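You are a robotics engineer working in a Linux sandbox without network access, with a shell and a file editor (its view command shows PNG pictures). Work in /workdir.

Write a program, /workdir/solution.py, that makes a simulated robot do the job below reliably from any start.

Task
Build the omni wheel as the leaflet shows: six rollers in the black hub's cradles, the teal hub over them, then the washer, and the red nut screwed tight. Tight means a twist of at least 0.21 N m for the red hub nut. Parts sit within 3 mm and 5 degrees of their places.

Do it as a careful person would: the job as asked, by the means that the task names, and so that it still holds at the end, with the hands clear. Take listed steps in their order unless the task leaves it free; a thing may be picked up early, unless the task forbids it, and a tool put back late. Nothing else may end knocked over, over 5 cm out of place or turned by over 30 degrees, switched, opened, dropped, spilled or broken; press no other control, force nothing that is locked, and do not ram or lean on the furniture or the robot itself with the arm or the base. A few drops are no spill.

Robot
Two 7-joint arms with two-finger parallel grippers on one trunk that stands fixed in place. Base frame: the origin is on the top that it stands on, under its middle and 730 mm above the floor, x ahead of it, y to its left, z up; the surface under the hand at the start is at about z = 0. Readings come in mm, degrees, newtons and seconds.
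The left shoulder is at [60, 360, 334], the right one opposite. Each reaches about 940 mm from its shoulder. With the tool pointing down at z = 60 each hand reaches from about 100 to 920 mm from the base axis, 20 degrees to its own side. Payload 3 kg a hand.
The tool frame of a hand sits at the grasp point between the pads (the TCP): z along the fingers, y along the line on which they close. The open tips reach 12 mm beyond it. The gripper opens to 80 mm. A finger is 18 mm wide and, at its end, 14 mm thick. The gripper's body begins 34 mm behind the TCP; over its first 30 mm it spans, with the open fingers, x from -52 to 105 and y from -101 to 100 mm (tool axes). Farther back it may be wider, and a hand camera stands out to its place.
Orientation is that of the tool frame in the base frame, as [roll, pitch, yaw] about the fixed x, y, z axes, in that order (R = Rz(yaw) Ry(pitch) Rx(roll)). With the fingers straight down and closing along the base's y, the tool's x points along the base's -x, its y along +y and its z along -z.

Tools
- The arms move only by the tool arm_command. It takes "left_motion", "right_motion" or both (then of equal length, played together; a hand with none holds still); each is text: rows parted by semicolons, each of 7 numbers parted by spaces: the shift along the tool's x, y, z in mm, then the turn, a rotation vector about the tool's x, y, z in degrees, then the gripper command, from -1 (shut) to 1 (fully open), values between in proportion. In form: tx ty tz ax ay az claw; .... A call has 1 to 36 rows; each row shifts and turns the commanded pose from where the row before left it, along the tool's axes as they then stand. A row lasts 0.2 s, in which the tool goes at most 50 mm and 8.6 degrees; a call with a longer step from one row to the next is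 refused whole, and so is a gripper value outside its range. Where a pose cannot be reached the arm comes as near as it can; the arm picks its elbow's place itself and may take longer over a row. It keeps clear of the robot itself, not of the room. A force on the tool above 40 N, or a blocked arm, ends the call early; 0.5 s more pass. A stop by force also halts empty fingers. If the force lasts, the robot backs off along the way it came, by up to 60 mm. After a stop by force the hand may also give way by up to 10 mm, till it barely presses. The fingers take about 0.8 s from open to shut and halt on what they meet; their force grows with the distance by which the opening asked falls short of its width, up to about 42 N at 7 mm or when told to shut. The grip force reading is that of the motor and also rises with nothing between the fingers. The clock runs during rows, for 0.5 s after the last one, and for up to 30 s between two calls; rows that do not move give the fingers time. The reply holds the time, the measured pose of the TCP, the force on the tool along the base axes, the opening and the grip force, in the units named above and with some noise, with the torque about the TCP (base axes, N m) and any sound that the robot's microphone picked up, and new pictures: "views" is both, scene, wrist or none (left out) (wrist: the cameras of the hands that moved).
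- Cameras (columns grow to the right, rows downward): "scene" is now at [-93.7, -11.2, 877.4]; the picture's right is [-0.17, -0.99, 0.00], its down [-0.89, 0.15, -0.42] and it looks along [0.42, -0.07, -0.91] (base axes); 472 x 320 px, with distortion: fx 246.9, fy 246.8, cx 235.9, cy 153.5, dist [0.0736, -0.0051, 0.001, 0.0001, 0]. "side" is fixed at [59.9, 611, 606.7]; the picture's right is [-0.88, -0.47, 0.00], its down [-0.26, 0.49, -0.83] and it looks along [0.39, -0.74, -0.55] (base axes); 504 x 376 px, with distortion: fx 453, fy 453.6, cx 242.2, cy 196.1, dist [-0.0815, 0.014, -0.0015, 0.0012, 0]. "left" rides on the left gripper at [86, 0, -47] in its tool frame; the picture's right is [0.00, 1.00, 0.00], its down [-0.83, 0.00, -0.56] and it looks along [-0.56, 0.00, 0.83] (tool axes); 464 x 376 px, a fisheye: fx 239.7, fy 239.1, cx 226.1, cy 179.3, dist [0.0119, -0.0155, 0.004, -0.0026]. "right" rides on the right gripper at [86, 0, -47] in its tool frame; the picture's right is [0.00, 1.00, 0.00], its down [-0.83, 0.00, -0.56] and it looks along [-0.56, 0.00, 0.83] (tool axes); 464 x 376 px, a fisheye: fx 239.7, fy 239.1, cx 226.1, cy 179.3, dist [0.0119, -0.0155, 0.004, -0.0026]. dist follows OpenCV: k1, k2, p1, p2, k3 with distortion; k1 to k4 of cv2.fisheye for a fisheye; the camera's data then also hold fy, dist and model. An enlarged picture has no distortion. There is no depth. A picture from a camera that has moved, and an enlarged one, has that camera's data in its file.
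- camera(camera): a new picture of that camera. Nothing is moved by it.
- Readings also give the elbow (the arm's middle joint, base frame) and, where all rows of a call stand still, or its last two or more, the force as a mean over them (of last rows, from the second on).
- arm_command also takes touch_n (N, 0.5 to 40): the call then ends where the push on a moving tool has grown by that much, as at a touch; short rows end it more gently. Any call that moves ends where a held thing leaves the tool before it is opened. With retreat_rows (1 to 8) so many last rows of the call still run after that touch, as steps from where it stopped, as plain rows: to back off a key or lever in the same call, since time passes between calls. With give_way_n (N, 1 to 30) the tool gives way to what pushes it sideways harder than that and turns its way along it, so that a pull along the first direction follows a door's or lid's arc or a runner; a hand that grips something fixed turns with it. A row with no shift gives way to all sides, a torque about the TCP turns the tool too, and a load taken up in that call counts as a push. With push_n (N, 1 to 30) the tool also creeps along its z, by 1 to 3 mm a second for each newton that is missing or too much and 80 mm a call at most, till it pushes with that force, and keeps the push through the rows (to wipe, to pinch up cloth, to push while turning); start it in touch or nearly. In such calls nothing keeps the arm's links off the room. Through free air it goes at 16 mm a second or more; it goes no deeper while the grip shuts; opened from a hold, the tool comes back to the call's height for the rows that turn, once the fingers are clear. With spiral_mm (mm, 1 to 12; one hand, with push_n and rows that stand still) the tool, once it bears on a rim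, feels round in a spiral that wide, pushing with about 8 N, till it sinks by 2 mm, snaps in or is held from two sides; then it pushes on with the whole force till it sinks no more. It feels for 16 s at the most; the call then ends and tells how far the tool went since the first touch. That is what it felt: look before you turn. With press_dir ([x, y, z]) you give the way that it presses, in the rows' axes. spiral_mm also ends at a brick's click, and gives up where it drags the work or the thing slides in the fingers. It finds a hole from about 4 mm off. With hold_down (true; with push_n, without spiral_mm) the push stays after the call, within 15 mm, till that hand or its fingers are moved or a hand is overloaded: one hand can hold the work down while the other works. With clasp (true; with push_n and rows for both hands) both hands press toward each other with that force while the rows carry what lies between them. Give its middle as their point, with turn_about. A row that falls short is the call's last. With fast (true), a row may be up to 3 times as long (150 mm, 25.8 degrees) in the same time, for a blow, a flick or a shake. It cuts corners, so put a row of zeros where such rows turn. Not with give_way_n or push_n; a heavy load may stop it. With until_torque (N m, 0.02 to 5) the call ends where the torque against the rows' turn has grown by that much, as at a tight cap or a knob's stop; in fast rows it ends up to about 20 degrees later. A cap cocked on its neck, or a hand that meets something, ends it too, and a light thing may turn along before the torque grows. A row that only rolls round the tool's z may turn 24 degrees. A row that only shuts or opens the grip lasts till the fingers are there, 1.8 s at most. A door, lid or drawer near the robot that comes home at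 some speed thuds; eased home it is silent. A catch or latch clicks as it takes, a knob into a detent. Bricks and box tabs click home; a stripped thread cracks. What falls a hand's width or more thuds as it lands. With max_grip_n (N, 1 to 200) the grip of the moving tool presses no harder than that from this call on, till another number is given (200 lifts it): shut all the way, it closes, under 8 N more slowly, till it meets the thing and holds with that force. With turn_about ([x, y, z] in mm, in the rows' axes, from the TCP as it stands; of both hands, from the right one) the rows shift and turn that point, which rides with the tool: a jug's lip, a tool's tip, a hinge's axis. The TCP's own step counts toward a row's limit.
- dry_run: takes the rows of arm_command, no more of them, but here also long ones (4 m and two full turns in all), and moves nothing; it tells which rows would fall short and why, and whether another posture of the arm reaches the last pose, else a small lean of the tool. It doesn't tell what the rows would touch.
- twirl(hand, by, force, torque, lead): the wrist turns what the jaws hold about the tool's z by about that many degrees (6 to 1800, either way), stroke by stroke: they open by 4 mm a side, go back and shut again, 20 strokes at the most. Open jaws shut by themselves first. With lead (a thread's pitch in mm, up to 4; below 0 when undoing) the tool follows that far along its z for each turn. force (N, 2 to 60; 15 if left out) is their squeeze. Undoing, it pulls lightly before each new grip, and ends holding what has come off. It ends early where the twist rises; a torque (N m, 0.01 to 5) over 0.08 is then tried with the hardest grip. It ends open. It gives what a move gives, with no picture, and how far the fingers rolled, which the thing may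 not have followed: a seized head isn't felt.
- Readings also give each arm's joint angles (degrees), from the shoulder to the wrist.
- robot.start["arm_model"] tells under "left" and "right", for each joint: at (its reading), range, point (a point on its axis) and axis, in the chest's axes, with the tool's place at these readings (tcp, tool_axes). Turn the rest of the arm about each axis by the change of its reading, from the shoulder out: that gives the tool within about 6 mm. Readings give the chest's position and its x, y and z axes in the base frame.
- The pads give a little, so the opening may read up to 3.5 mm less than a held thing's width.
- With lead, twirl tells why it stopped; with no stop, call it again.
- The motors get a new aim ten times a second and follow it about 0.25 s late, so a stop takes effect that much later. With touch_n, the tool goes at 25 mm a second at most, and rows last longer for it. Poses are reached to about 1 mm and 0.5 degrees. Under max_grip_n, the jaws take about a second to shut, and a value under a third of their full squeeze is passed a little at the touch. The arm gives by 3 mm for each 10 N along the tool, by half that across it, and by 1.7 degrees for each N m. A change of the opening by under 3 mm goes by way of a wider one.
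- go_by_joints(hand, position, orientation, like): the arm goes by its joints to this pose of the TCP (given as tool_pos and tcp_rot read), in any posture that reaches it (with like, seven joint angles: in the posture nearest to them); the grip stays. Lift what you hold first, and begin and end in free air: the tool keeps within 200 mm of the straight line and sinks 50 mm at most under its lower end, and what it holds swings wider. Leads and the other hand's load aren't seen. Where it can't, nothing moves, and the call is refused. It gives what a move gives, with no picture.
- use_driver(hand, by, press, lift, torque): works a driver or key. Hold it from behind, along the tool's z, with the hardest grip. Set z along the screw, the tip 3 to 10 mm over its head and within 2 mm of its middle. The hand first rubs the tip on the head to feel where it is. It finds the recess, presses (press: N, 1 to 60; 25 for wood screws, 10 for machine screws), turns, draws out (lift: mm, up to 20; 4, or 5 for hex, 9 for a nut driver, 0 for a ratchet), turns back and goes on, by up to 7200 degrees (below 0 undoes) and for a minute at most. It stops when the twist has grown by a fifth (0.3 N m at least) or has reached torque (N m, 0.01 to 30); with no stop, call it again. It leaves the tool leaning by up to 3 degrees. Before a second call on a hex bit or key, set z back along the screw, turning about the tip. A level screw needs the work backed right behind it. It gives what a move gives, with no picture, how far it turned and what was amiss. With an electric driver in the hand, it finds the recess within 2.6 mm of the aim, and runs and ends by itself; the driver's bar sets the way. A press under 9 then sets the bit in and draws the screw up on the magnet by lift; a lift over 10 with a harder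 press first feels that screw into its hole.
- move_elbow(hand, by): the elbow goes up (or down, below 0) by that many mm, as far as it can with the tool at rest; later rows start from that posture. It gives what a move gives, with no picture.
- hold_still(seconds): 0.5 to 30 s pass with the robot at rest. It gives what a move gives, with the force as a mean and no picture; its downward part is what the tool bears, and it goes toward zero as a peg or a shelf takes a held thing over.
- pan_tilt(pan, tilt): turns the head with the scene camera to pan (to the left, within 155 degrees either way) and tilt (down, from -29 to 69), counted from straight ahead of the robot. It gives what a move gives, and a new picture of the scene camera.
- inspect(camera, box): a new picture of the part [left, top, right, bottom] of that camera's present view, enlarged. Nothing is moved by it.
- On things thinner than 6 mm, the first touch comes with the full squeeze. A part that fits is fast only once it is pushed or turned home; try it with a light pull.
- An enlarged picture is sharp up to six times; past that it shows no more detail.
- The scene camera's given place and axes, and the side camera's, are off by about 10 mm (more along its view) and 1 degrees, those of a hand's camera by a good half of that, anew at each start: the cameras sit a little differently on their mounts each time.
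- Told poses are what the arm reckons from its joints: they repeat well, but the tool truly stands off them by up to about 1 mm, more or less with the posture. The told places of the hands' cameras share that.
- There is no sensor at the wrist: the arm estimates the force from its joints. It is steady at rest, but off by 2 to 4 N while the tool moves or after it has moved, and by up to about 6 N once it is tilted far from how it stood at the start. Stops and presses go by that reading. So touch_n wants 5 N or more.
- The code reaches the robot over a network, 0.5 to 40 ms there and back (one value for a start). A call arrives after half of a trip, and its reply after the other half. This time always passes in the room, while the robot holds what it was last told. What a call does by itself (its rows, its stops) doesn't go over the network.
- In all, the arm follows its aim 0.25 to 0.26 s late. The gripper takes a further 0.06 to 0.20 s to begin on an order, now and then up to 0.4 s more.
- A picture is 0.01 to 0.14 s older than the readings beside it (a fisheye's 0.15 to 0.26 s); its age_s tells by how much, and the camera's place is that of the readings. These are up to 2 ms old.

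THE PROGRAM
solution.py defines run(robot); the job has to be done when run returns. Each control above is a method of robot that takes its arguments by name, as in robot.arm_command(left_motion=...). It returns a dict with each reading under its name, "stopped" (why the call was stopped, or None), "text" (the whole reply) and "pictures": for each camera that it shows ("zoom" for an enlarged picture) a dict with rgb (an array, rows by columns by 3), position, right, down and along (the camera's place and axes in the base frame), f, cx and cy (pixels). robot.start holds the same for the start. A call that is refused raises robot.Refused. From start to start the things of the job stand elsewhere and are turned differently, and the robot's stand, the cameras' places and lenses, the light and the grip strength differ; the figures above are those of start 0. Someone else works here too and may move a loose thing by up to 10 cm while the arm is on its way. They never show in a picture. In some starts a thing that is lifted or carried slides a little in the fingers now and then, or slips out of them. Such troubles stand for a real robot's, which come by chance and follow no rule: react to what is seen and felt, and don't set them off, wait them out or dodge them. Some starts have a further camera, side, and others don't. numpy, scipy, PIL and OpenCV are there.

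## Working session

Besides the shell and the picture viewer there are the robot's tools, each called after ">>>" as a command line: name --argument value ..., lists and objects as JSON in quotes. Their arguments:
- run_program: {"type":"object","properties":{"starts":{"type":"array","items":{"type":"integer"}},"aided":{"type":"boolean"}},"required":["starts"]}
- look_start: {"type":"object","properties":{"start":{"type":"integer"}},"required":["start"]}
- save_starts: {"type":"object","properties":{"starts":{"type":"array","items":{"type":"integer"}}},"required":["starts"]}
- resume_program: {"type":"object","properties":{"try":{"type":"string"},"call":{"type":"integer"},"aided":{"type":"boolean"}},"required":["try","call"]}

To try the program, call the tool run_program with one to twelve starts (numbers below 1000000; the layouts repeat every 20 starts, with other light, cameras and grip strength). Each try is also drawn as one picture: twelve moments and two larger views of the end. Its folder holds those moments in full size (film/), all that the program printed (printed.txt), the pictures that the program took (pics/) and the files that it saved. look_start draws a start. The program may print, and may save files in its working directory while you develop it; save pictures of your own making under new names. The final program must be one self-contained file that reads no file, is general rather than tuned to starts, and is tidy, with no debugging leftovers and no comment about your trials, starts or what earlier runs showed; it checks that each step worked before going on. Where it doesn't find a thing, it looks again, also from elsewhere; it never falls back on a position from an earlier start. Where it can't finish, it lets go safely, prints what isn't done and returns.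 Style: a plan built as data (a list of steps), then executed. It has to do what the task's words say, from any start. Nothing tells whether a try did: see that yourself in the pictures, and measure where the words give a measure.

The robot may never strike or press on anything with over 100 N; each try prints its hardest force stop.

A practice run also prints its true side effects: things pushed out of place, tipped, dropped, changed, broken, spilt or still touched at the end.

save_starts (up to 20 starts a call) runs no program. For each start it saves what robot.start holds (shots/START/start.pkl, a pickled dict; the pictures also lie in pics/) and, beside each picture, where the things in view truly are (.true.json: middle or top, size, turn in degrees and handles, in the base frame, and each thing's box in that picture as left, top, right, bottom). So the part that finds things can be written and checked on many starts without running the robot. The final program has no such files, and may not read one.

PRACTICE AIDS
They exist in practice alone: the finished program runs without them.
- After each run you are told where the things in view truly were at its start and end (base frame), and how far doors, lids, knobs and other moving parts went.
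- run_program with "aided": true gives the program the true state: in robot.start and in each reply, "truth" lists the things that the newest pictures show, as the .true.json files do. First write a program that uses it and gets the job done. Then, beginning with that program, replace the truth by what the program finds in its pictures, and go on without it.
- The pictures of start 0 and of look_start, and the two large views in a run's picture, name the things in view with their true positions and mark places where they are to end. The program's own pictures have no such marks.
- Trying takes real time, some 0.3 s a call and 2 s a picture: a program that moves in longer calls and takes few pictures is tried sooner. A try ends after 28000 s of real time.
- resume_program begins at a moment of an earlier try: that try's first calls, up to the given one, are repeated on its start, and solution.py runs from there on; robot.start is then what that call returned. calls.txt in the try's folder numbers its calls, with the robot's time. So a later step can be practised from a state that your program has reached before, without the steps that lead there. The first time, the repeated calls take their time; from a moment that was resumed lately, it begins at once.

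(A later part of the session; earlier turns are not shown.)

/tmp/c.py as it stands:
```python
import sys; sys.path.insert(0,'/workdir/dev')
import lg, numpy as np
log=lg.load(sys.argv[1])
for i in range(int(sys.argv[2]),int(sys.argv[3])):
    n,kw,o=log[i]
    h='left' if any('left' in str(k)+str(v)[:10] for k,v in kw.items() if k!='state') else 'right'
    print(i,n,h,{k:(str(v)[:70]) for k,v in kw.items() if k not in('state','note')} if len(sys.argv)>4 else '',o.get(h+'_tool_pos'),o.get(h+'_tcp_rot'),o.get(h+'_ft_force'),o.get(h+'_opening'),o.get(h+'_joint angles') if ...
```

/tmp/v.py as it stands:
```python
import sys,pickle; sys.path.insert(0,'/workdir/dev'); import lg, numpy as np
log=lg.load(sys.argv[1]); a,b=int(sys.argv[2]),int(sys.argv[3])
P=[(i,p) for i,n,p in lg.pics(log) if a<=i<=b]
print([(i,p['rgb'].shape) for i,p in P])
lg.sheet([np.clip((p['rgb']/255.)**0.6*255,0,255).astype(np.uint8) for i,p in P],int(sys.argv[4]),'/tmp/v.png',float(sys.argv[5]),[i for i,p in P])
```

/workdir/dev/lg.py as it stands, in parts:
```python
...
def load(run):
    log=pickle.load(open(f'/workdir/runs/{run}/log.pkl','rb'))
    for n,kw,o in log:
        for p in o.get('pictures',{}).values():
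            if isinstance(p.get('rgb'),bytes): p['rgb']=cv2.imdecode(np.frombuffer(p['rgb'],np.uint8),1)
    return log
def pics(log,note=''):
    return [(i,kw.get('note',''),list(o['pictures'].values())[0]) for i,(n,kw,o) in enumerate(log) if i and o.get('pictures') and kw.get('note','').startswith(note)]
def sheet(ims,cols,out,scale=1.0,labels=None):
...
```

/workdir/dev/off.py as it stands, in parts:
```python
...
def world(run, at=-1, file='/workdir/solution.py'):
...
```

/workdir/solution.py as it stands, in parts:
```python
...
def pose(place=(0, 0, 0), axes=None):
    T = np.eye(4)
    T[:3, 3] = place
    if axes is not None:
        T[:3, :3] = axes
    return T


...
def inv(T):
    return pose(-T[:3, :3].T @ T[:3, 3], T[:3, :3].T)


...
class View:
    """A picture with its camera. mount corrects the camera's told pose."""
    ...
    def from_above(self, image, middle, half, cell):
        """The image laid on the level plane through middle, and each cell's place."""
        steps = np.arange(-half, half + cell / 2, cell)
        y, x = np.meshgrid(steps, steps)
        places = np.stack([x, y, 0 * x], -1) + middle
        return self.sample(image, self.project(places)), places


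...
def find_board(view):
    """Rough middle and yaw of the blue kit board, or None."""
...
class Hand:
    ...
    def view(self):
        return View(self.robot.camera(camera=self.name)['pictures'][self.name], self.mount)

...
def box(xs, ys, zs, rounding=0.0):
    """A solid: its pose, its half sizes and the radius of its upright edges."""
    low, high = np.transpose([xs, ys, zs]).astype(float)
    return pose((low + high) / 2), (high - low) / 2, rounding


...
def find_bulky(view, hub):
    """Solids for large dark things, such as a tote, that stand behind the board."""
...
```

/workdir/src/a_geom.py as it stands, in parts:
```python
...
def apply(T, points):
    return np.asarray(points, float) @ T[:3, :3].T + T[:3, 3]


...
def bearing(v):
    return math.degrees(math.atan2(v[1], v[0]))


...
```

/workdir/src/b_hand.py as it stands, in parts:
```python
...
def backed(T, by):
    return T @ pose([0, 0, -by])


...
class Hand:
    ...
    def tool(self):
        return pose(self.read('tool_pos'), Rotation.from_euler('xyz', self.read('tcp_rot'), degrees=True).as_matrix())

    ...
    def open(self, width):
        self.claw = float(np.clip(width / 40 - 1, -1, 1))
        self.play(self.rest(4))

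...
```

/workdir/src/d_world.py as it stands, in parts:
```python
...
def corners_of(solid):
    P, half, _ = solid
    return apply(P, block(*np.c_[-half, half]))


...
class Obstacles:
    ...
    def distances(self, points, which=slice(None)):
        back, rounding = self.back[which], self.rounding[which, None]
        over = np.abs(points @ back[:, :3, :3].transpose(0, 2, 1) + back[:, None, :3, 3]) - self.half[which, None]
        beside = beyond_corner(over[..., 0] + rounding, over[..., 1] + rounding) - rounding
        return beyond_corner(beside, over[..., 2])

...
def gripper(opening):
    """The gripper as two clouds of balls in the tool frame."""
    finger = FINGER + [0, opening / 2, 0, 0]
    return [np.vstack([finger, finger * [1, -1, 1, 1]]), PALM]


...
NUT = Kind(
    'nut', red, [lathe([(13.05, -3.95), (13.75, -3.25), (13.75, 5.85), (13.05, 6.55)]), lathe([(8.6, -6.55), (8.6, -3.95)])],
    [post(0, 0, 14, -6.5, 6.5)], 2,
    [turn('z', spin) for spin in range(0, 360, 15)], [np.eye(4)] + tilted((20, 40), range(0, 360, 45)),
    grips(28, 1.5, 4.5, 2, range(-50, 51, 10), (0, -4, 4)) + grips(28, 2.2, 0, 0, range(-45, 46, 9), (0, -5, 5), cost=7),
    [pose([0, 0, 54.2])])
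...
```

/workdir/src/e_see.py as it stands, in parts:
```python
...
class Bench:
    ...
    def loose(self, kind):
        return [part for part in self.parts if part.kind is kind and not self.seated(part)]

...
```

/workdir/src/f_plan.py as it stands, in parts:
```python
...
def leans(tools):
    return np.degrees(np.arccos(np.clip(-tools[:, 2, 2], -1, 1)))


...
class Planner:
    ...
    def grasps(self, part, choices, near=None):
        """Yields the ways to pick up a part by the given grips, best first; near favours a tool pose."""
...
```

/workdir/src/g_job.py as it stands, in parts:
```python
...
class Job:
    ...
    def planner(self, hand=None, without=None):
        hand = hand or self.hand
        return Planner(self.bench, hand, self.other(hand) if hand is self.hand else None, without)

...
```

View /workdir/runs/043_start1045/film.png

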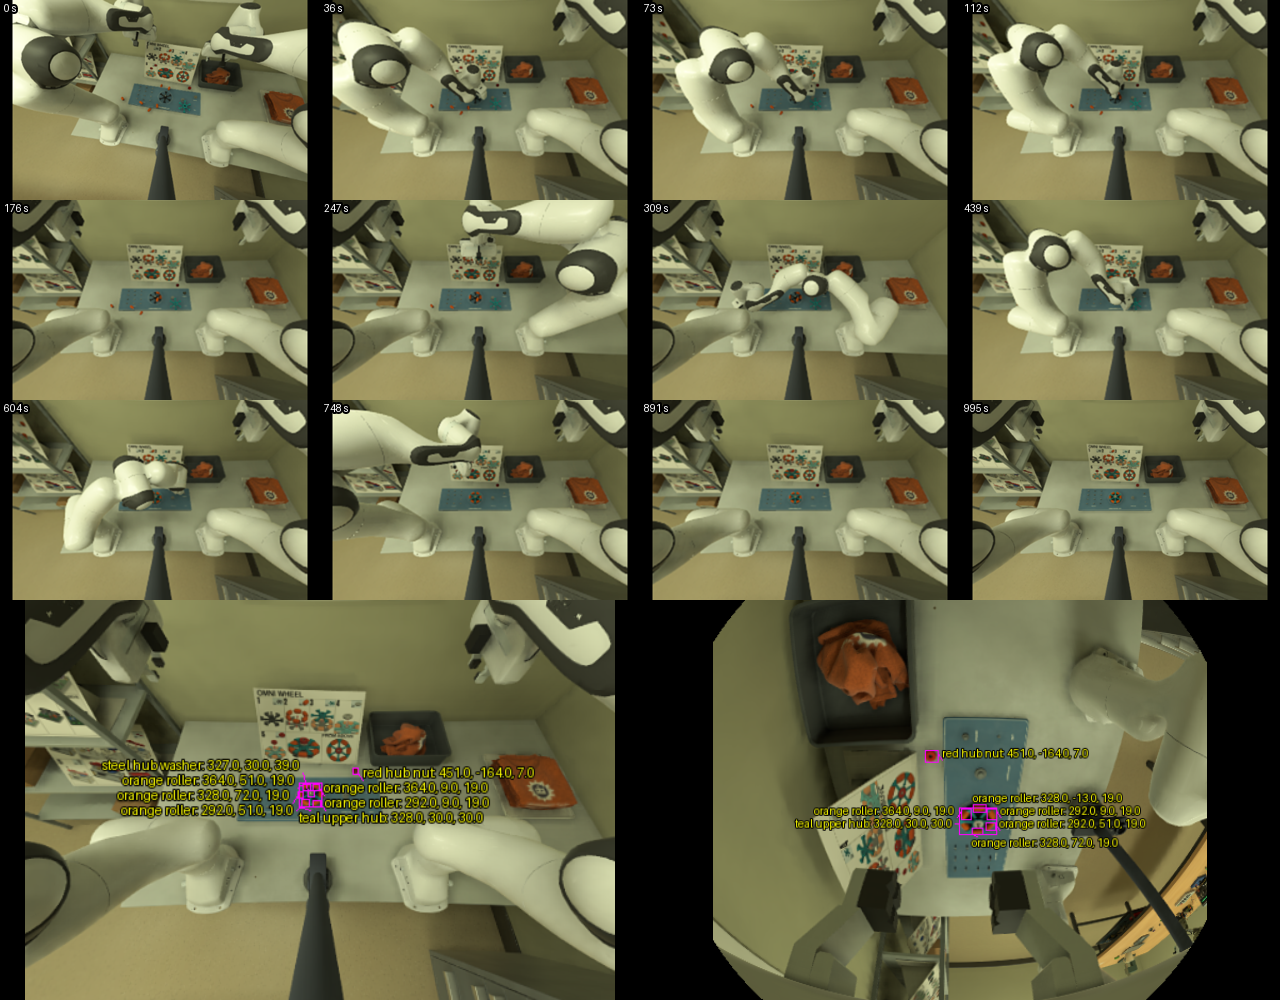

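```bash
cd /workdir && cat dev/off.py dev/t_plan.py dev/lg.py; python3 /tmp/v.py 043_start1045 43 82 4 0.8; python3 /tmp/c.py 043_start1045 44 53; python3 /tmp/c.py 043_start1045 138 148
```

```text
import sys, pickle, numpy as np, types
sys.path.insert(0,'/workdir/dev'); import lg
def world(run, at=-1, file='/workdir/solution.py'):
    S = types.ModuleType('S'); exec(compile(open(file).read(), file, 'exec'), S.__dict__)
    log = lg.load(run)
    at = at % len(log)
    class R:
        start = log[0][2]; Refused = RuntimeError; note = ''
        def dry_run(s, **k): return {'text': ''}
    rd = dict(log[0][2])
    for n, kw, o in log[:at + 1]: rd.update({k: v for k, v in o.items() if k != 'pictures'})
    S.attach = lambda job: None
    job = S.Job(R())
    job.hands[0].readings.update(rd)
    st = log[at][1]['state']
    job.bench = b = S.Bench(st['hub']); b.play = st.get('play', np.eye(4)); b.leaflet = st['leaflet']; b.bulky = st['bulky']; b.parts = [S.Part(S._KINDS[n], T) for n, T in st['parts']]
    for h, (m, c, claw) in zip(job.hands, st['hands']):
        h.mount, h.calibrated, h.claw = m, c, claw
        if h.name == st['hand']: job.hand = h
    return S, job, log
import sys,time,json,glob,types; sys.path.insert(0,'dev'); sys.path.insert(0,'.')
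import pickle
import solution as S
from solution import *
def layout(s):
    th={}
    for f in glob.glob(f'shots/{s}/pics/*.true.json'):
        for t in json.load(open(f))['things']: th[t['name'],tuple(t['centre'])]=t
    return list(th.values())
class Fake:
    def __init__(s,st): s.start=st
    def dry_run(s,**k): return {'text':'ok'}
def put(job,h,T):
    q=h.arm.solve([T])[0][0]; r=h.readings
    r[h.name+'_tool_pos']=T[:3,3].copy(); r[h.name+'_tcp_rot']=Rotation.from_matrix(T[:3,:3]).as_euler('xyz',degrees=True); r[h.name+'_joint angles']=q
def setup(s):
    job=Job(Fake(pickle.load(open(f'shots/{s}/start.pkl','rb')))); th=layout(s)
    w=[t for t in th if 'washer' in t['name']][0]['centre']; hub=pose([w[0]-40,w[1]+245,0]); b=job.bench=Bench(hub)
    l=[t for t in th if 'leaflet' in t['name']][0]; b.leaflet=pose(l['centre'][:2]+[0])@turn('z',l['yaw']+90)@pose([-96.5,0,0])
    b.bulky=moved(hub,[box((138,390),(-590,-248),(0,95))])
    for t in th:
        c=np.array(t['centre'],float)
        if 'roller' in t['name']:
            T=pose(c)@turn('z',t['yaw'])
            if 11<c[2]<17: T=max((T@turn('y',a) for a in(37,-37)),key=lambda X:b.gap(ROLLER,X))
            b.parts.append(Part(ROLLER,T))
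        if 'teal' in t['name'] or 'nut' in t['name']:
            k=TEAL_HUB if 'teal' in t['name'] else NUT
            T=max((pose(c)@turn('z',h)@turn('y',t['tilt'])@turn('z',t['yaw']+30-h) for h in range(0,360,10)),key=lambda X:b.gap(k,X))
            b.parts.append(Part(k,T))
    b.parts.append(Part(WASHER,hub@WASHER_POST))
    return job
def parkall(job):
    for h in job.hands: put(job,h,downward([400,360*h.side,520],-90*h.side))
def go(s):
    job=setup(s); b=job.bench; parkall(job); job.hand=job.hands[0]; out=[]; t0=time.time()
    for kind in (ROLLER,TEAL_HUB,WASHER,NUT):
        for _ in range(12):
            if not b.free_seats(kind): break
            parkall(job); put(job,job.hand,job.lookout(job.hand)); t=time.time()
            c=None
            try: c=job.next_move(kind); d=c[1].kind is kind and fit_to_seat(kind,c[2].grip.hold) and next(job.planner(c[0],c[1]).drops(kind,c[2].grip.hold,20 if kind is ROLLER else c[2].grip.width,b.free_seats(kind)),None) is not None
            except Setback: pass
            if not c: out.append(f'!!NO {kind.name} {[p.pose[:3,3] for p in b.loose(kind)]}'); break
            h,part,g=c; k0=kind; kind=part.kind; job.hand=h; parkall(job); put(job,h,job.lookout(h)); h.readings[h.name+'_opening']=g.opening
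            r1=job.planner().route(backed(g.tool,STAND_OFF)); b.forget(part); put(job,h,backed(g.tool,STAND_OFF)); h.readings[h.name+'_opening']=g.grip.width
            P=job.planner(); load=balls(apply(g.grip.hold,kind.balls[:,:3]),1.0); r2=None
            for drop in itertools.islice(P.drops(kind,g.grip.hold,g.grip.width,b.free_seats(kind) if d else P.spare_places(kind,job.hands),h.tool),6):
                r2=P.route(raised(drop.tool,35),load)
                if r2: break
            b.parts.append(Part(kind,levelled(kind,drop.place)))
            put(job,h,backed(drop.tool,STAND_OFF)); r3=job.planner().route(job.lookout(h))
            out.append(f"{h.name[0]}:{kind.name[:2]}{'' if d else '*'} c{g.cost:.0f} L{leans(g.tool[None])[0]:.0f}/{leans(drop.tool[None])[0]:.0f}"+('E' if g.grip.width==39 else '')+''.join(' !!R%d'%k for k,r in enumerate((r1,r2,r3)) if not r)+('K' if g.grip.skew else '')); kind=k0
    print(s,f'{time.time()-t0:.0f}s',' | '.join(out),flush=True)
if __name__=='__main__':
    for s in map(int,sys.argv[1:]): go(s)
import pickle,cv2,numpy as np
def load(run):
    log=pickle.load(open(f'/workdir/runs/{run}/log.pkl','rb'))
    for n,kw,o in log:
        for p in o.get('pictures',{}).values():
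            if isinstance(p.get('rgb'),bytes): p['rgb']=cv2.imdecode(np.frombuffer(p['rgb'],np.uint8),1)
    return log
def pics(log,note=''):
    return [(i,kw.get('note',''),list(o['pictures'].values())[0]) for i,(n,kw,o) in enumerate(log) if i and o.get('pictures') and kw.get('note','').startswith(note)]
def sheet(ims,cols,out,scale=1.0,labels=None):
    ims=[cv2.resize(np.ascontiguousarray(i[:,:,::-1]) if i.ndim==3 else cv2.cvtColor(i,cv2.COLOR_GRAY2BGR),None,fx=scale,fy=scale,interpolation=cv2.INTER_CUBIC) for i in ims]
    H=max(i.shape[0] for i in ims);W=max(i.shape[1] for i in ims)
    c=np.zeros((H*((len(ims)+cols-1)//cols),W*cols,3),np.uint8)
    for k,i in enumerate(ims):
        if labels: cv2.putText(i,str(labels[k]),(3,14),0,0.5,(0,255,255),1)
        c[k//cols*H:k//cols*H+i.shape[0],k%cols*W:k%cols*W+i.shape[1]]=i
    cv2.imwrite(out,c)
[(43, (464, 464, 3)), (47, (464, 464, 3)), (55, (464, 464, 3)), (56, (376, 464, 3)), (57, (464, 464, 3)), (60, (464, 464, 3)), (61, (376, 464, 3)), (62, (464, 464, 3)), (70, (464, 464, 3)), (75, (464, 464, 3)), (76, (376, 464, 3)), (77, (464, 464, 3)), (81, (464, 464, 3))]
44 arm_command left  [402.2, 61.0, 349.8] [179.9, -25.8, 179.9] [-2.3, -0.7, -0.4] 32.7   []
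45 dry_run left  None None None None   ['every row is in reach']
46 arm_command left  [426.0, -139.9, 48.7] [179.9, -36.0, -43.2] [1.4, 1.1, 1.0] 32.7   []
47 inspect left  None None None None   []
48 arm_command left  [435.7, -145.3, 31.4] [179.9, -36.0, -49.8] [0.9, 1.3, 0.4] 32.7   []
49 arm_command left  [441.6, -150.5, 23.4] [179.9, -35.9, -49.8] [0.5, 2.7, 1.9] 32.7  stopped in row 7 (left hand): the force on the too []
50 arm_command left  [426.3, -132.7, 56.1] [179.9, -36.0, -49.8] [2.7, 2.3, -0.5] 32.7   []
51 dry_run left  None None None None   ['every row is in reach']
52 arm_command left  [448.8, 200.1, 350.9] [179.7, -26.0, -179.8] [0.4, -1.4, -0.5] 32.7   []
138 arm_command right  [348.0, -69.2, 350.2] [179.9, -26.0, -119.9] [1.1, 1.0, 0.1] 33.4   []
139 arm_command right  [348.0, -69.2, 350.2] [179.9, -26.0, -119.9] [1.4, 1.2, 0.0] 33.4   []
140 dry_run right  None None None None   ['every row is in reach']
141 arm_command right  [426.3, -134.6, 45.9] [-180.0, -44.9, -49.7] [1.9, -0.1, 0.8] 33.4   []
142 inspect right  None None None None   []
143 arm_command right  [434.4, -148.8, 31.4] [-180.0, -36.1, -44.0] [2.3, 1.1, 0.1] 33.4   []
144 arm_command right  [439.8, -152.2, 22.9] [179.9, -36.2, -44.0] [1.7, 2.5, 0.7] 33.4  stopped in row 6 (right hand): the force on the to []
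145 arm_command right  [422.8, -136.4, 55.3] [-180.0, -36.2, -44.0] [2.4, 0.9, 0.6] 33.4   []
146 dry_run right  None None None None   ['every row is in reach']
147 arm_command right  [401.2, 0.1, 350.5] [179.8, -26.0, -179.7] [-1.5, -0.4, -0.5] 33.4   []
```

View /tmp/v.png

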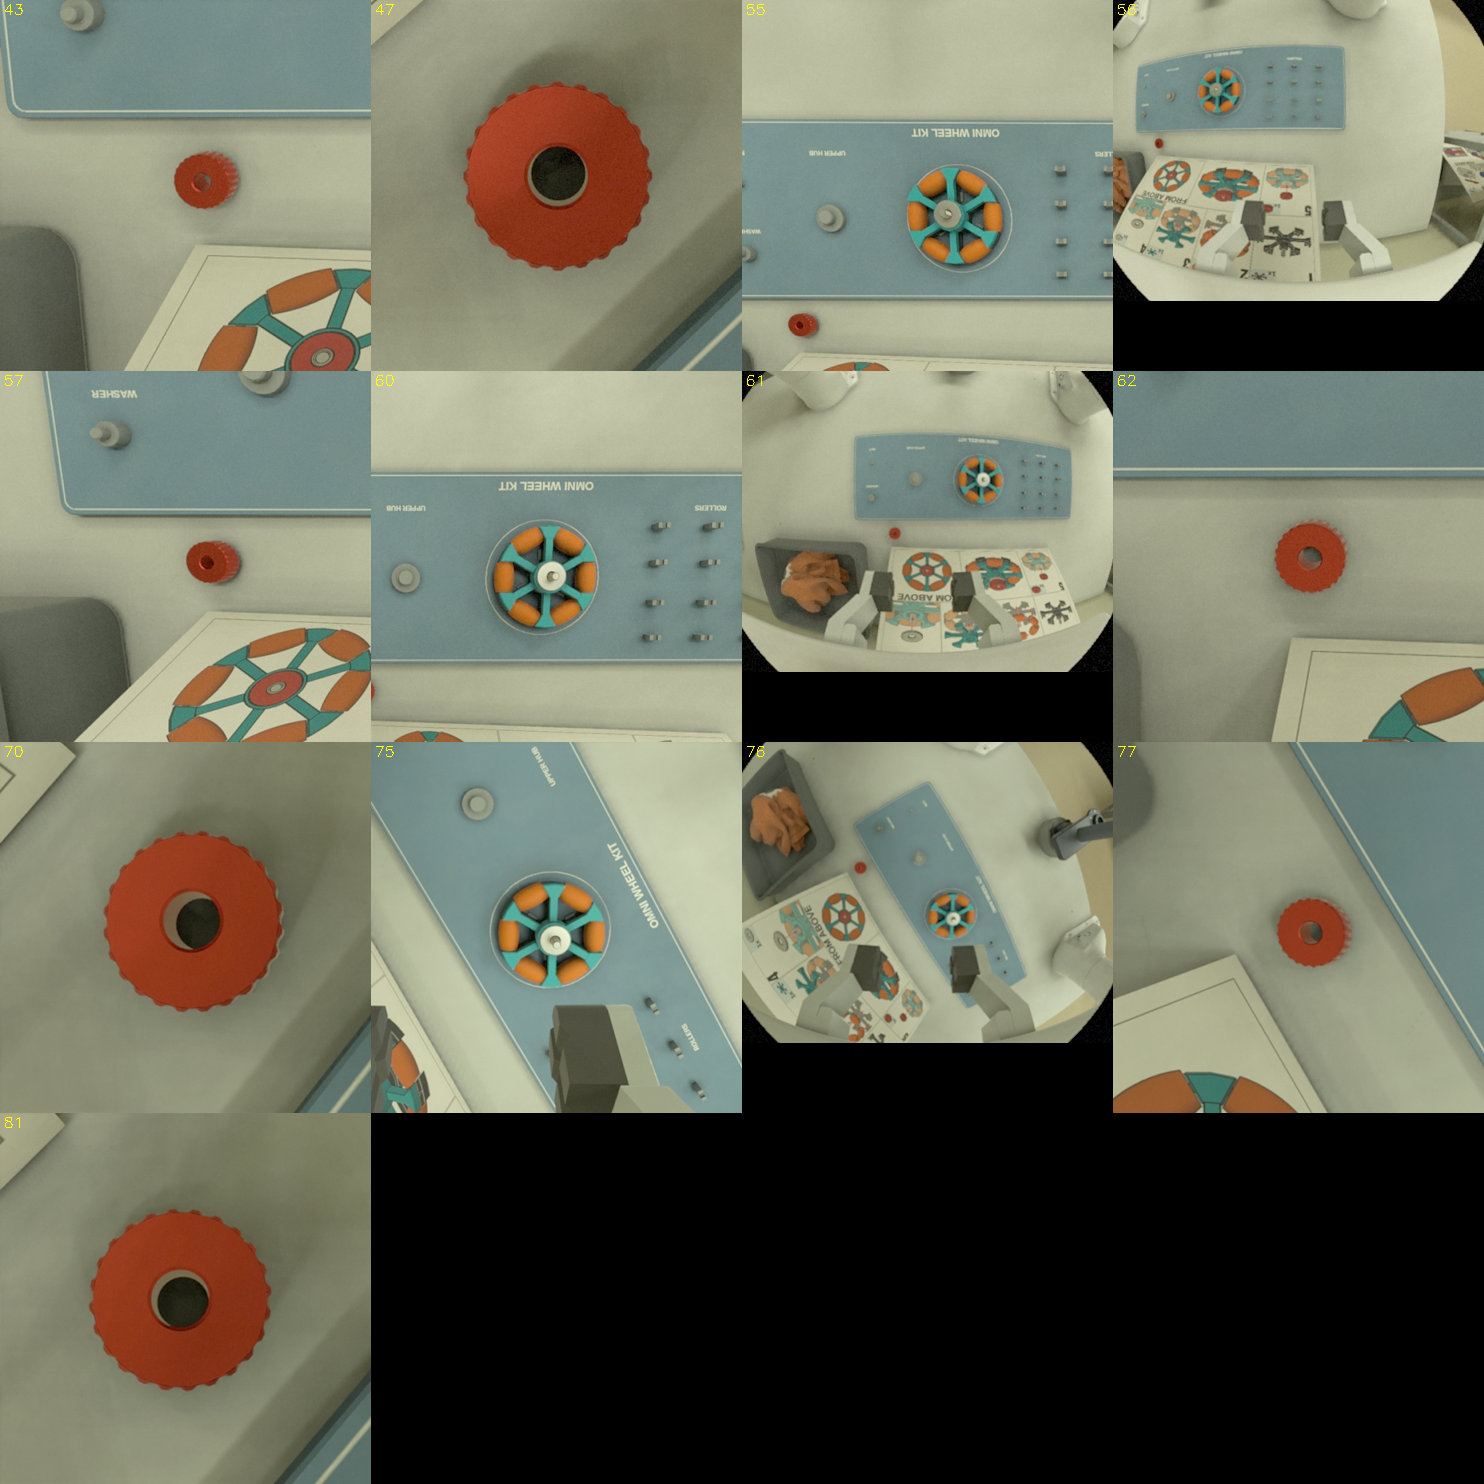

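```bash
cd /workdir && ls runs | grep -E 'start(5|25|45|65|85|105|1005|1025|1045)$'; python3 dev/t_plan.py 5; cat > /tmp/q.py <<'E'
import sys; sys.path.insert(0,'/workdir/dev')
from off import *
S,job,log=world('043_start1045',45)
b=job.bench; np=S.np
print('hub',b.hub[:3,3],S.bearing(b.hub[:3,0]),'leaflet',b.leaflet[:3,3],S.bearing(b.leaflet[:3,0]))
for s in b.bulky: print('bulky',S.corners_of(s).min(0),S.corners_of(s).max(0))
part=b.loose(S.NUT)[0]; print(part.pose)
for h in job.hands:
    P=job.planner(h,part)
    names=['table','wall','side']+['bulky']*len(b.bulky)+['leaflet','board']
    for g in S.itertools.islice(P.grasps(part,S.NUT.grips),6):
        out=[]
        for cl,nm in zip(S.gripper(g.opening),('finger','palm')):
            d=np.min([ (P.things.distances(S.apply(S.backed(g.tool,by),cl[:,:3]))-cl[:,3]).min(1) for by in (0,10,22,40)],0)
            out+=[(nm,names[i] if i<len(names) else i,round(d[i],1)) for i in np.flatnonzero(d<4)]
        print(h.name,round(g.cost,1),'grip',round(g.grip.cost,1),'lean',S.leans(g.tool[None]),'yaw',round(S.bearing(-g.tool[:3,0])),g.tool[:3,3],g.opening,out)
E
python3 /tmp/q.py
```

```text
042_start1045
043_start1045
5 12s l:ro c0 L0/8 | l:ro c2 L4/8 | r:ro c2 L8/8 | r:ro c0 L4/8 | r:ro c1 L0/8 | l:ro c4 L17/21 | l:te c0 L4/0 | l:wa c0 L0/0 | l:nu c1 L0/0
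hub [327.73  30.66   0.  ] 0.2756049032139815 leaflet [495.97  36.04   0.  ] -1.2461060881618626
bulky [ 440. -560.    0.] [ 705. -175.   95.]
[[  -0.23    0.97   -0.02  450.83]
 [  -0.97   -0.23    0.01 -162.95]
 [   0.      0.02    1.      6.61]
 [   0.      0.      0.      1.  ]]
left 51.9 grip 12.3 lean [36.] yaw 136 [ 442.78 -155.31   15.58] 33.0 [('finger', 'table', np.float64(0.6)), ('finger', 'bulky', np.float64(-1.8)), ('finger', 'board', np.float64(-1.2)), ('palm', 'bulky', np.float64(-2.5))]
right 51.8 grip 12.3 lean [36.] yaw 136 [ 442.78 -155.31   15.58] 33.0 [('finger', 'table', np.float64(0.6)), ('finger', 'bulky', np.float64(-1.8)), ('finger', 'board', np.float64(-1.2)), ('palm', 'bulky', np.float64(-2.5))]
```

```bash
cd /workdir && cat > /tmp/q2.py <<'E'
import sys,json,glob; sys.path.insert(0,'/workdir/dev')
import lg,numpy as np,cv2
for f in glob.glob('shots/5/pics/*scene*.true.json'):
    for t in json.load(open(f))['things']:
        if 'nut' in t['name'] or 'tote' in t['name'] or 'leaflet' in t['name']: print(t)
log=lg.load('042_start1045')
last=None
for i,(n,kw,o) in enumerate(log):
    for t in o.get('truth',[]):
        if 'nut' in t['name'] and t['centre']!=last: print(i,t['centre']); last=t['centre']
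P=[p for i,n,p in lg.pics(log)][:1]
lg.sheet([p['rgb'] for p in P],1,'/tmp/v.png',3)
E
python3 /tmp/q2.py
```

```text
{'name': 'red hub nut', 'centre': [451.0, -164.0, 7.0], 'size': [28.0, 28.0, 13.0], 'yaw': 116.0, 'tilt': 0, 'foot_top_z': [0.0, 13.0], 'box': [276, 136, 283, 144]}
{'name': 'leaflet', 'centre': [590.0, 33.0, 133.0], 'size': [420.0, 193.0, 265.0], 'yaw': -92.0, 'tilt': 0, 'foot_top_z': [0.0, 265.0], 'box': [172, 49, 293, 133]}
{'name': 'gray shirt tote', 'centre': [595.0, -390.0, 43.0], 'size': [310.0, 240.0, 85.0], 'yaw': 90.0, 'tilt': 0, 'foot_top_z': [0.0, 85.0], 'box': [292, 76, 388, 137]}
0 [451.0, -164.0, 7.0]
```

View /tmp/v.png

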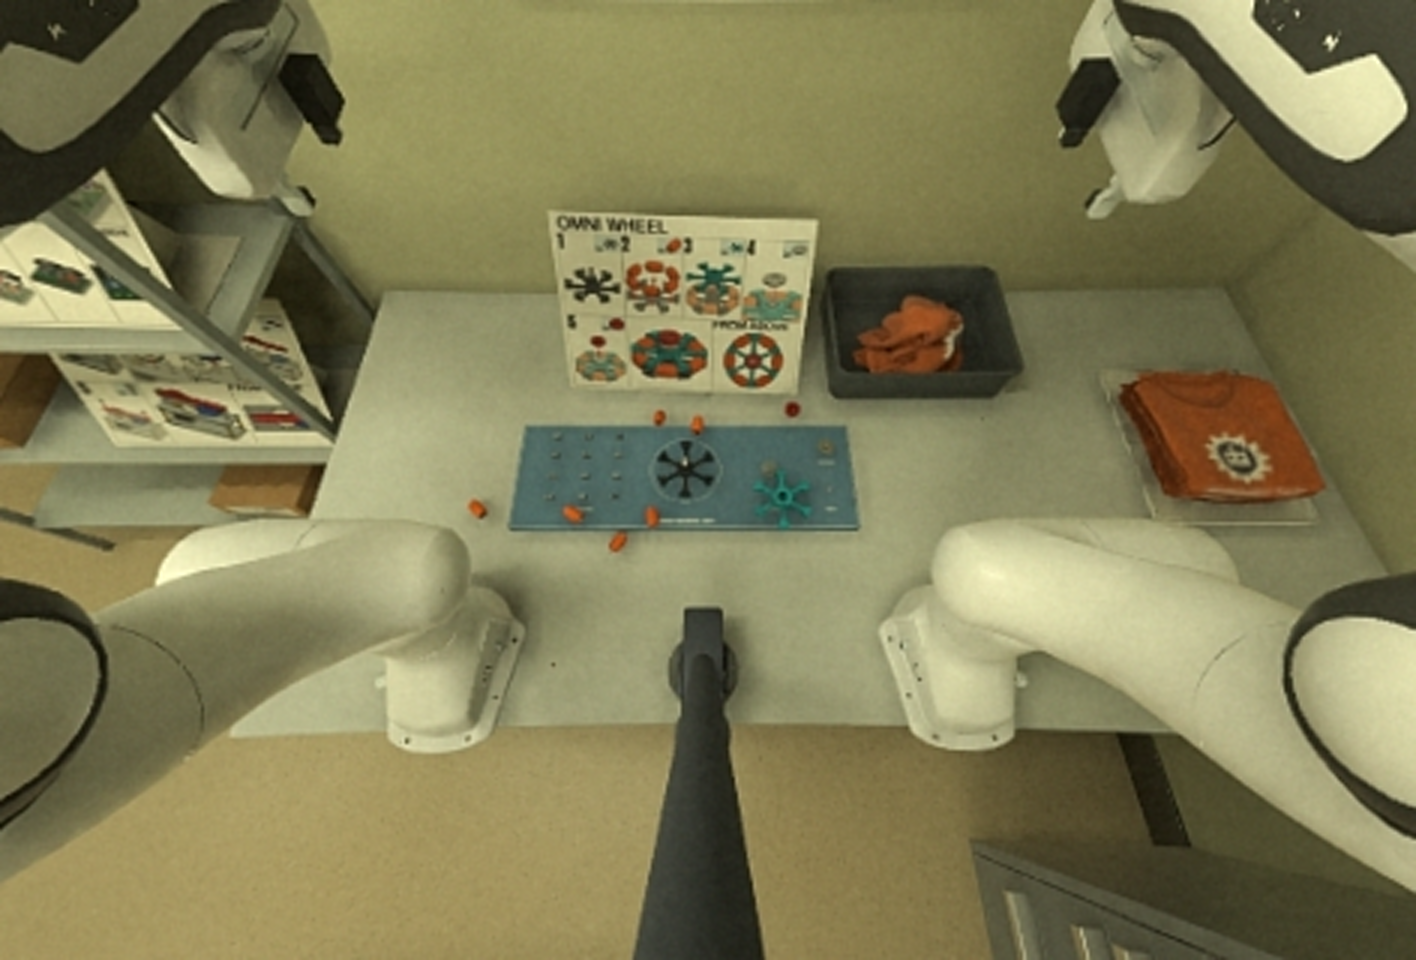

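```bash
cd /workdir && cat > /tmp/q3.py <<'E'
import sys,json,glob,os,pickle; sys.path.insert(0,'/workdir/dev')
import lg,numpy as np,cv2
out=[]
for r in sorted(os.listdir('runs')):
    if not os.path.exists(f'runs/{r}/log.pkl') or int(r[:3])<20: continue
    log=pickle.load(open(f'runs/{r}/log.pkl','rb'))
    k=[i for i,(n,kw,o) in enumerate(log) if n=='pan_tilt']
    if not k or log[0][2]['clock']>1: continue
    o=log[k[0]][2]; p=o['pictures']['scene']
    if isinstance(p['rgb'],bytes): p['rgb']=cv2.imdecode(np.frombuffer(p['rgb'],np.uint8),1)
    st=[kw['state'] for n,kw,_ in log[1:] if kw.get('state')]
    if not st: continue
    out.append((r,p,o.get('truth'),st[-1]['hub'],st[-1]['leaflet']))
pickle.dump(out,open('/tmp/scenes.pkl','wb')); print(len(out))
for s in range(20):
    for f in glob.glob(f'shots/{s}/pics/*scene*.true.json'):
        print(s,[(t['name'],t['centre'],t['size'],t['yaw']) for t in json.load(open(f))['things'] if not any(k in t['name'] for k in ('roller','hub','leaflet','club'))])
E
python3 /tmp/q3.py
```

```text
34
0 [('omni wheel kit board', [320.0, -70.0, 12.0], [580.0, 200.0, 24.0], -90.0), ('gray shirt tote', [595.0, -490.0, 43.0], [310.0, 240.0, 85.0], 90.0)]
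1 [('gray shirt tote', [595.0, -440.0, 43.0], [310.0, 240.0, 85.0], 90.0), ('omni wheel kit board', [320.0, -20.0, 12.0], [580.0, 200.0, 24.0], -90.0)]
2 [('gray shirt tote', [595.0, -290.0, 43.0], [310.0, 240.0, 85.0], 90.0), ('omni wheel kit board', [320.0, 130.0, 12.0], [580.0, 200.0, 24.0], -90.0)]
3 [('gray shirt tote', [545.0, -490.0, 43.0], [310.0, 240.0, 85.0], 90.0), ('omni wheel kit board', [270.0, -70.0, 12.0], [580.0, 200.0, 24.0], -90.0)]
4 [('gray shirt tote', [595.0, -390.0, 43.0], [310.0, 240.0, 85.0], 90.0), ('omni wheel kit board', [320.0, 30.0, 12.0], [580.0, 200.0, 24.0], -90.0)]
5 [('gray shirt tote', [595.0, -390.0, 43.0], [310.0, 240.0, 85.0], 90.0)]
6 [('gray shirt tote', [595.0, -340.0, 43.0], [310.0, 240.0, 85.0], 90.0), ('omni wheel kit board', [320.0, 80.0, 12.0], [580.0, 200.0, 24.0], -90.0)]
7 [('gray shirt tote', [595.0, -390.0, 43.0], [310.0, 240.0, 85.0], 90.0), ('omni wheel kit board', [320.0, 30.0, 12.0], [580.0, 200.0, 24.0], -90.0)]
8 [('gray shirt tote', [595.0, -390.0, 43.0], [310.0, 240.0, 85.0], 90.0)]
9 [('gray shirt tote', [495.0, -340.0, 43.0], [310.0, 240.0, 85.0], 90.0)]
10 [('gray shirt tote', [595.0, -440.0, 43.0], [310.0, 240.0, 85.0], 90.0), ('omni wheel kit board', [320.0, -20.0, 12.0], [580.0, 200.0, 24.0], -90.0)]
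11 [('gray shirt tote', [595.0, -490.0, 43.0], [310.0, 240.0, 85.0], 90.0), ('omni wheel kit board', [320.0, -70.0, 12.0], [580.0, 200.0, 24.0], -90.0)]
12 [('gray shirt tote', [545.0, -340.0, 43.0], [310.0, 240.0, 85.0], 90.0)]
13 [('gray shirt tote', [495.0, -490.0, 43.0], [310.0, 240.0, 85.0], 90.0)]
14 [('omni wheel kit board', [320.0, 80.0, 12.0], [580.0, 200.0, 24.0], -90.0)]
15 [('gray shirt tote', [595.0, -490.0, 43.0], [310.0, 240.0, 85.0], 90.0)]
16 [('omni wheel kit board', [320.0, -70.0, 12.0], [580.0, 200.0, 24.0], -90.0)]
17 [('omni wheel kit board', [320.0, 80.0, 12.0], [580.0, 200.0, 24.0], -90.0), ('gray shirt tote', [595.0, -340.0, 43.0], [310.0, 240.0, 85.0], 90.0)]
18 [('omni wheel kit board', [320.0, 30.0, 12.0], [580.0, 200.0, 24.0], -90.0), ('gray shirt tote', [595.0, -390.0, 43.0], [310.0, 240.0, 85.0], 90.0)]
19 [('gray shirt tote', [595.0, -340.0, 43.0], [310.0, 240.0, 85.0], 90.0), ('omni wheel kit board', [320.0, 80.0, 12.0], [580.0, 200.0, 24.0], -90.0)]
```

```bash
cd /workdir && cat dev/rep.py && cat > /tmp/q4.py <<'E'
import sys,pickle; sys.path.insert(0,'/workdir'); sys.path.insert(0,'/workdir/dev')
from solution import *
import lg
def find_bulky2(view, hub):
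    level, places = view.from_above(view.rgb.max(-1), apply(hub, [200, 0, 0]), 620, 5.0)
    near = apply(inv(hub), places)
    behind = (near[..., 0] > 105) & (near[..., 0] < 390) & (level > 0)
    mask = (behind & (level < 0.55 * np.median(level[behind]))).astype(np.uint8)
    mask = cv2.morphologyEx(mask, cv2.MORPH_OPEN, np.ones((5, 5), np.uint8))
    count, labels, stats, _ = cv2.connectedComponentsWithStats(mask)
    solids = []
    for label in 1 + np.flatnonzero(stats[1:, 4] * 25 > 12000):
        blob = labels == label
        rows, columns = (np.flatnonzero(n > 0.4 * n.max()) for n in (blob.sum(1), blob.sum(0)))
        core = near[np.ix_(rows, columns)][blob[np.ix_(rows, columns)]]
        low, high = np.percentile(core, (0.5, 99.5), axis=0)
        solids.append(box((low[0], high[0]), (low[1], high[1]), (0, 95)))
    return solids, mask
ims=[]
for r,p,truth,hub,leaf in pickle.load(open('/tmp/scenes.pkl','rb')):
    v=View(p); h=find_board(v)@pose([8,0,0])
    old=[np.r_[c.min(0)[:2],c.max(0)[:2]].round() for s in find_bulky(v,h) for c in [apply(inv(hub),corners_of(s))]]
    n,m=find_bulky2(v,h); ims.append(m*255)
    new=[np.r_[c.min(0)[:2],c.max(0)[:2]].round() for s in n for c in [corners_of(s)]]
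    print(r,(h-hub)[:2,3].round(),round(bearing(h[:3,0]),1),old,new)
print('true 147 -575 387 -265')
lg.sheet(ims,7,'/tmp/v.png',0.8)
E
python3 /tmp/q4.py
```

```text
def rep(f,a,b):
    f='/workdir/src/'+f; s=open(f).read(); assert s.count(a)==1,(f,s.count(a),a); open(f,'w').write(s.replace(a,b))
def between(f,a,b,new):
    f='/workdir/src/'+f; s=open(f).read(); i=s.index(a); j=s.index(b,i) if b else len(s); open(f,'w').write(s[:i]+new+s[j:])
023_start7 [ 5. 13.] 0.0 [array([ 138., -599.,  399., -213.])] [array([ 165., -620.,  385., -255.])]
027_start99 [-6. 25.] -1.2 [array([ 108., -583.,  387., -206.])] [array([ 157., -619.,  388., -253.])]
036_start1003 [10. 13.] 0.0 [array([ 140., -593.,  405., -217.])] [array([ 155., -620.,  385., -265.])]
036_start1010 [ 4. -9.] 0.0 [array([ 134., -639.,  399., -254.])] [array([ 160., -620.,  385., -275.])]
036_start1013 [-15.  -0.] 0.0 [array([ 141., -620.,  383., -238.])] [array([ 175., -620.,  385., -275.])]
036_start1016 [ 15. -12.] 0.0 [array([ 130., -635.,  408., -243.])] [array([ 150., -620.,  385., -265.])]
037_start1002 [-3. -5.] 0.7 [array([ 150., -609.,  406., -210.])] [array([ 179., -622.,  386., -257.])]
037_start1007 [-1. -5.] 0.0 [array([ 139., -615.,  395., -224.])] [array([ 170., -620.,  385., -255.])]
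037_start1008 [30.  4.] 0.0 [array([ 150., -626.,  425., -246.])] [array([ 150., -620.,  385., -275.])]
037_start1009 [10. -1.] 0.0 [array([ 136., -616.,  406., -240.])] [array([ 150., -620.,  385., -265.])]
037_start1012 [-3. -7.] 0.0 [array([ 131., -613.,  392., -243.])] [array([ 160., -620.,  385., -265.])]
037_start1015 [-44.   3.] 0.0 [array([  87., -591.,  354., -225.])] [array([ 160., -620.,  385., -260.])]
037_start1018 [  7. -27.] -1.2 [array([ 124., -605.,  401., -218.])] [array([ 160., -594.,  387., -218.])]
037_start1020 [-24. -17.] 2.0 [array([ 117., -635.,  395., -234.])] [array([ 165., -625.,  388., -268.])]
039_start1022 [-22. -12.] 0.0 [array([ 122., -625.,  371., -228.])] [array([ 180., -620.,  385., -240.])]
039_start1027 [-18.   8.] 0.0 [array([ 112., -602.,  378., -217.])] [array([ 160., -620.,  385., -255.])]
039_start1029 [-4. 11.] 0.7 [array([ 120., -594.,  402., -219.])] [array([ 144., -622.,  386., -265.])]
039_start1032 [  6. -11.] 0.0 [array([ 141., -615.,  402., -241.])] [array([ 165., -620.,  385., -260.])]
039_start1035 [ 16. -12.] -1.1 [array([ 132., -653.,  407., -260.])] [array([ 166., -619.,  387., -277.])]
039_start1038 [  5. -37.] -1.2 [array([ 121., -608.,  400., -227.])] [array([ 156., -593.,  387., -218.])]
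040_start1021 [10. -6.] 0.0 [array([ 146., -615.,  408., -224.])] [array([ 165., -620.,  385., -260.])]
040_start1024 [-14.  -2.] -0.6 [array([ 129., -615.,  383., -243.])] [array([ 178., -620.,  386., -269.])]
040_start1030 [-5. -1.] 0.5 [array([ 122., -611.,  396., -239.])] [array([ 151., -621.,  387., -270.])]
040_start1033 [-27.  -8.] 0.0 [array([ 124., -618.,  369., -242.])] [array([ 175., -620.,  385., -270.])]
040_start1034 [2. 3.] 0.0 [array([ 133., -601.,  399., -240.])] [array([ 155., -620.,  385., -265.])]
040_start1036 [-5. -2.] -1.3 [array([ 103., -599.,  389., -227.])] [array([ 149., -619.,  388., -257.])]
040_start1039 [-16.   0.] 0.0 [array([ 114., -605.,  380., -229.])] [array([ 160., -620.,  385., -255.])]
040_start1043 [-0. -8.] 0.0 [array([ 130., -623.,  396., -237.])] [array([ 160., -620.,  385., -265.])]
042_start1040 [-9.  5.] 0.0 [array([ 124., -611.,  385., -230.])] [array([ 165., -620.,  385., -270.])]
042_start1045 [-18.   9.] 0.0 [array([ 110., -593.,  376., -206.])] [array([ 155., -620.,  385., -245.])]
042_start1046 [-25.  11.] 0.0 [array([ 130., -599.,  372., -233.])] [array([ 185., -620.,  385., -270.])]
042_start1049 [-10.  -8.] 0.0 [array([ 121., -612.,  388., -241.])] [array([ 155., -620.,  385., -265.])]
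042_start1051 [ -8. -21.] 0.0 [array([ 112., -651.,  387., -266.])] [array([ 150., -620.,  385., -280.])]
042_start1057 [12. 12.] 0.7 [array([ 145., -598.,  418., -214.])] [array([ 159., -622.,  386., -256.])]
true 147 -575 387 -265
```

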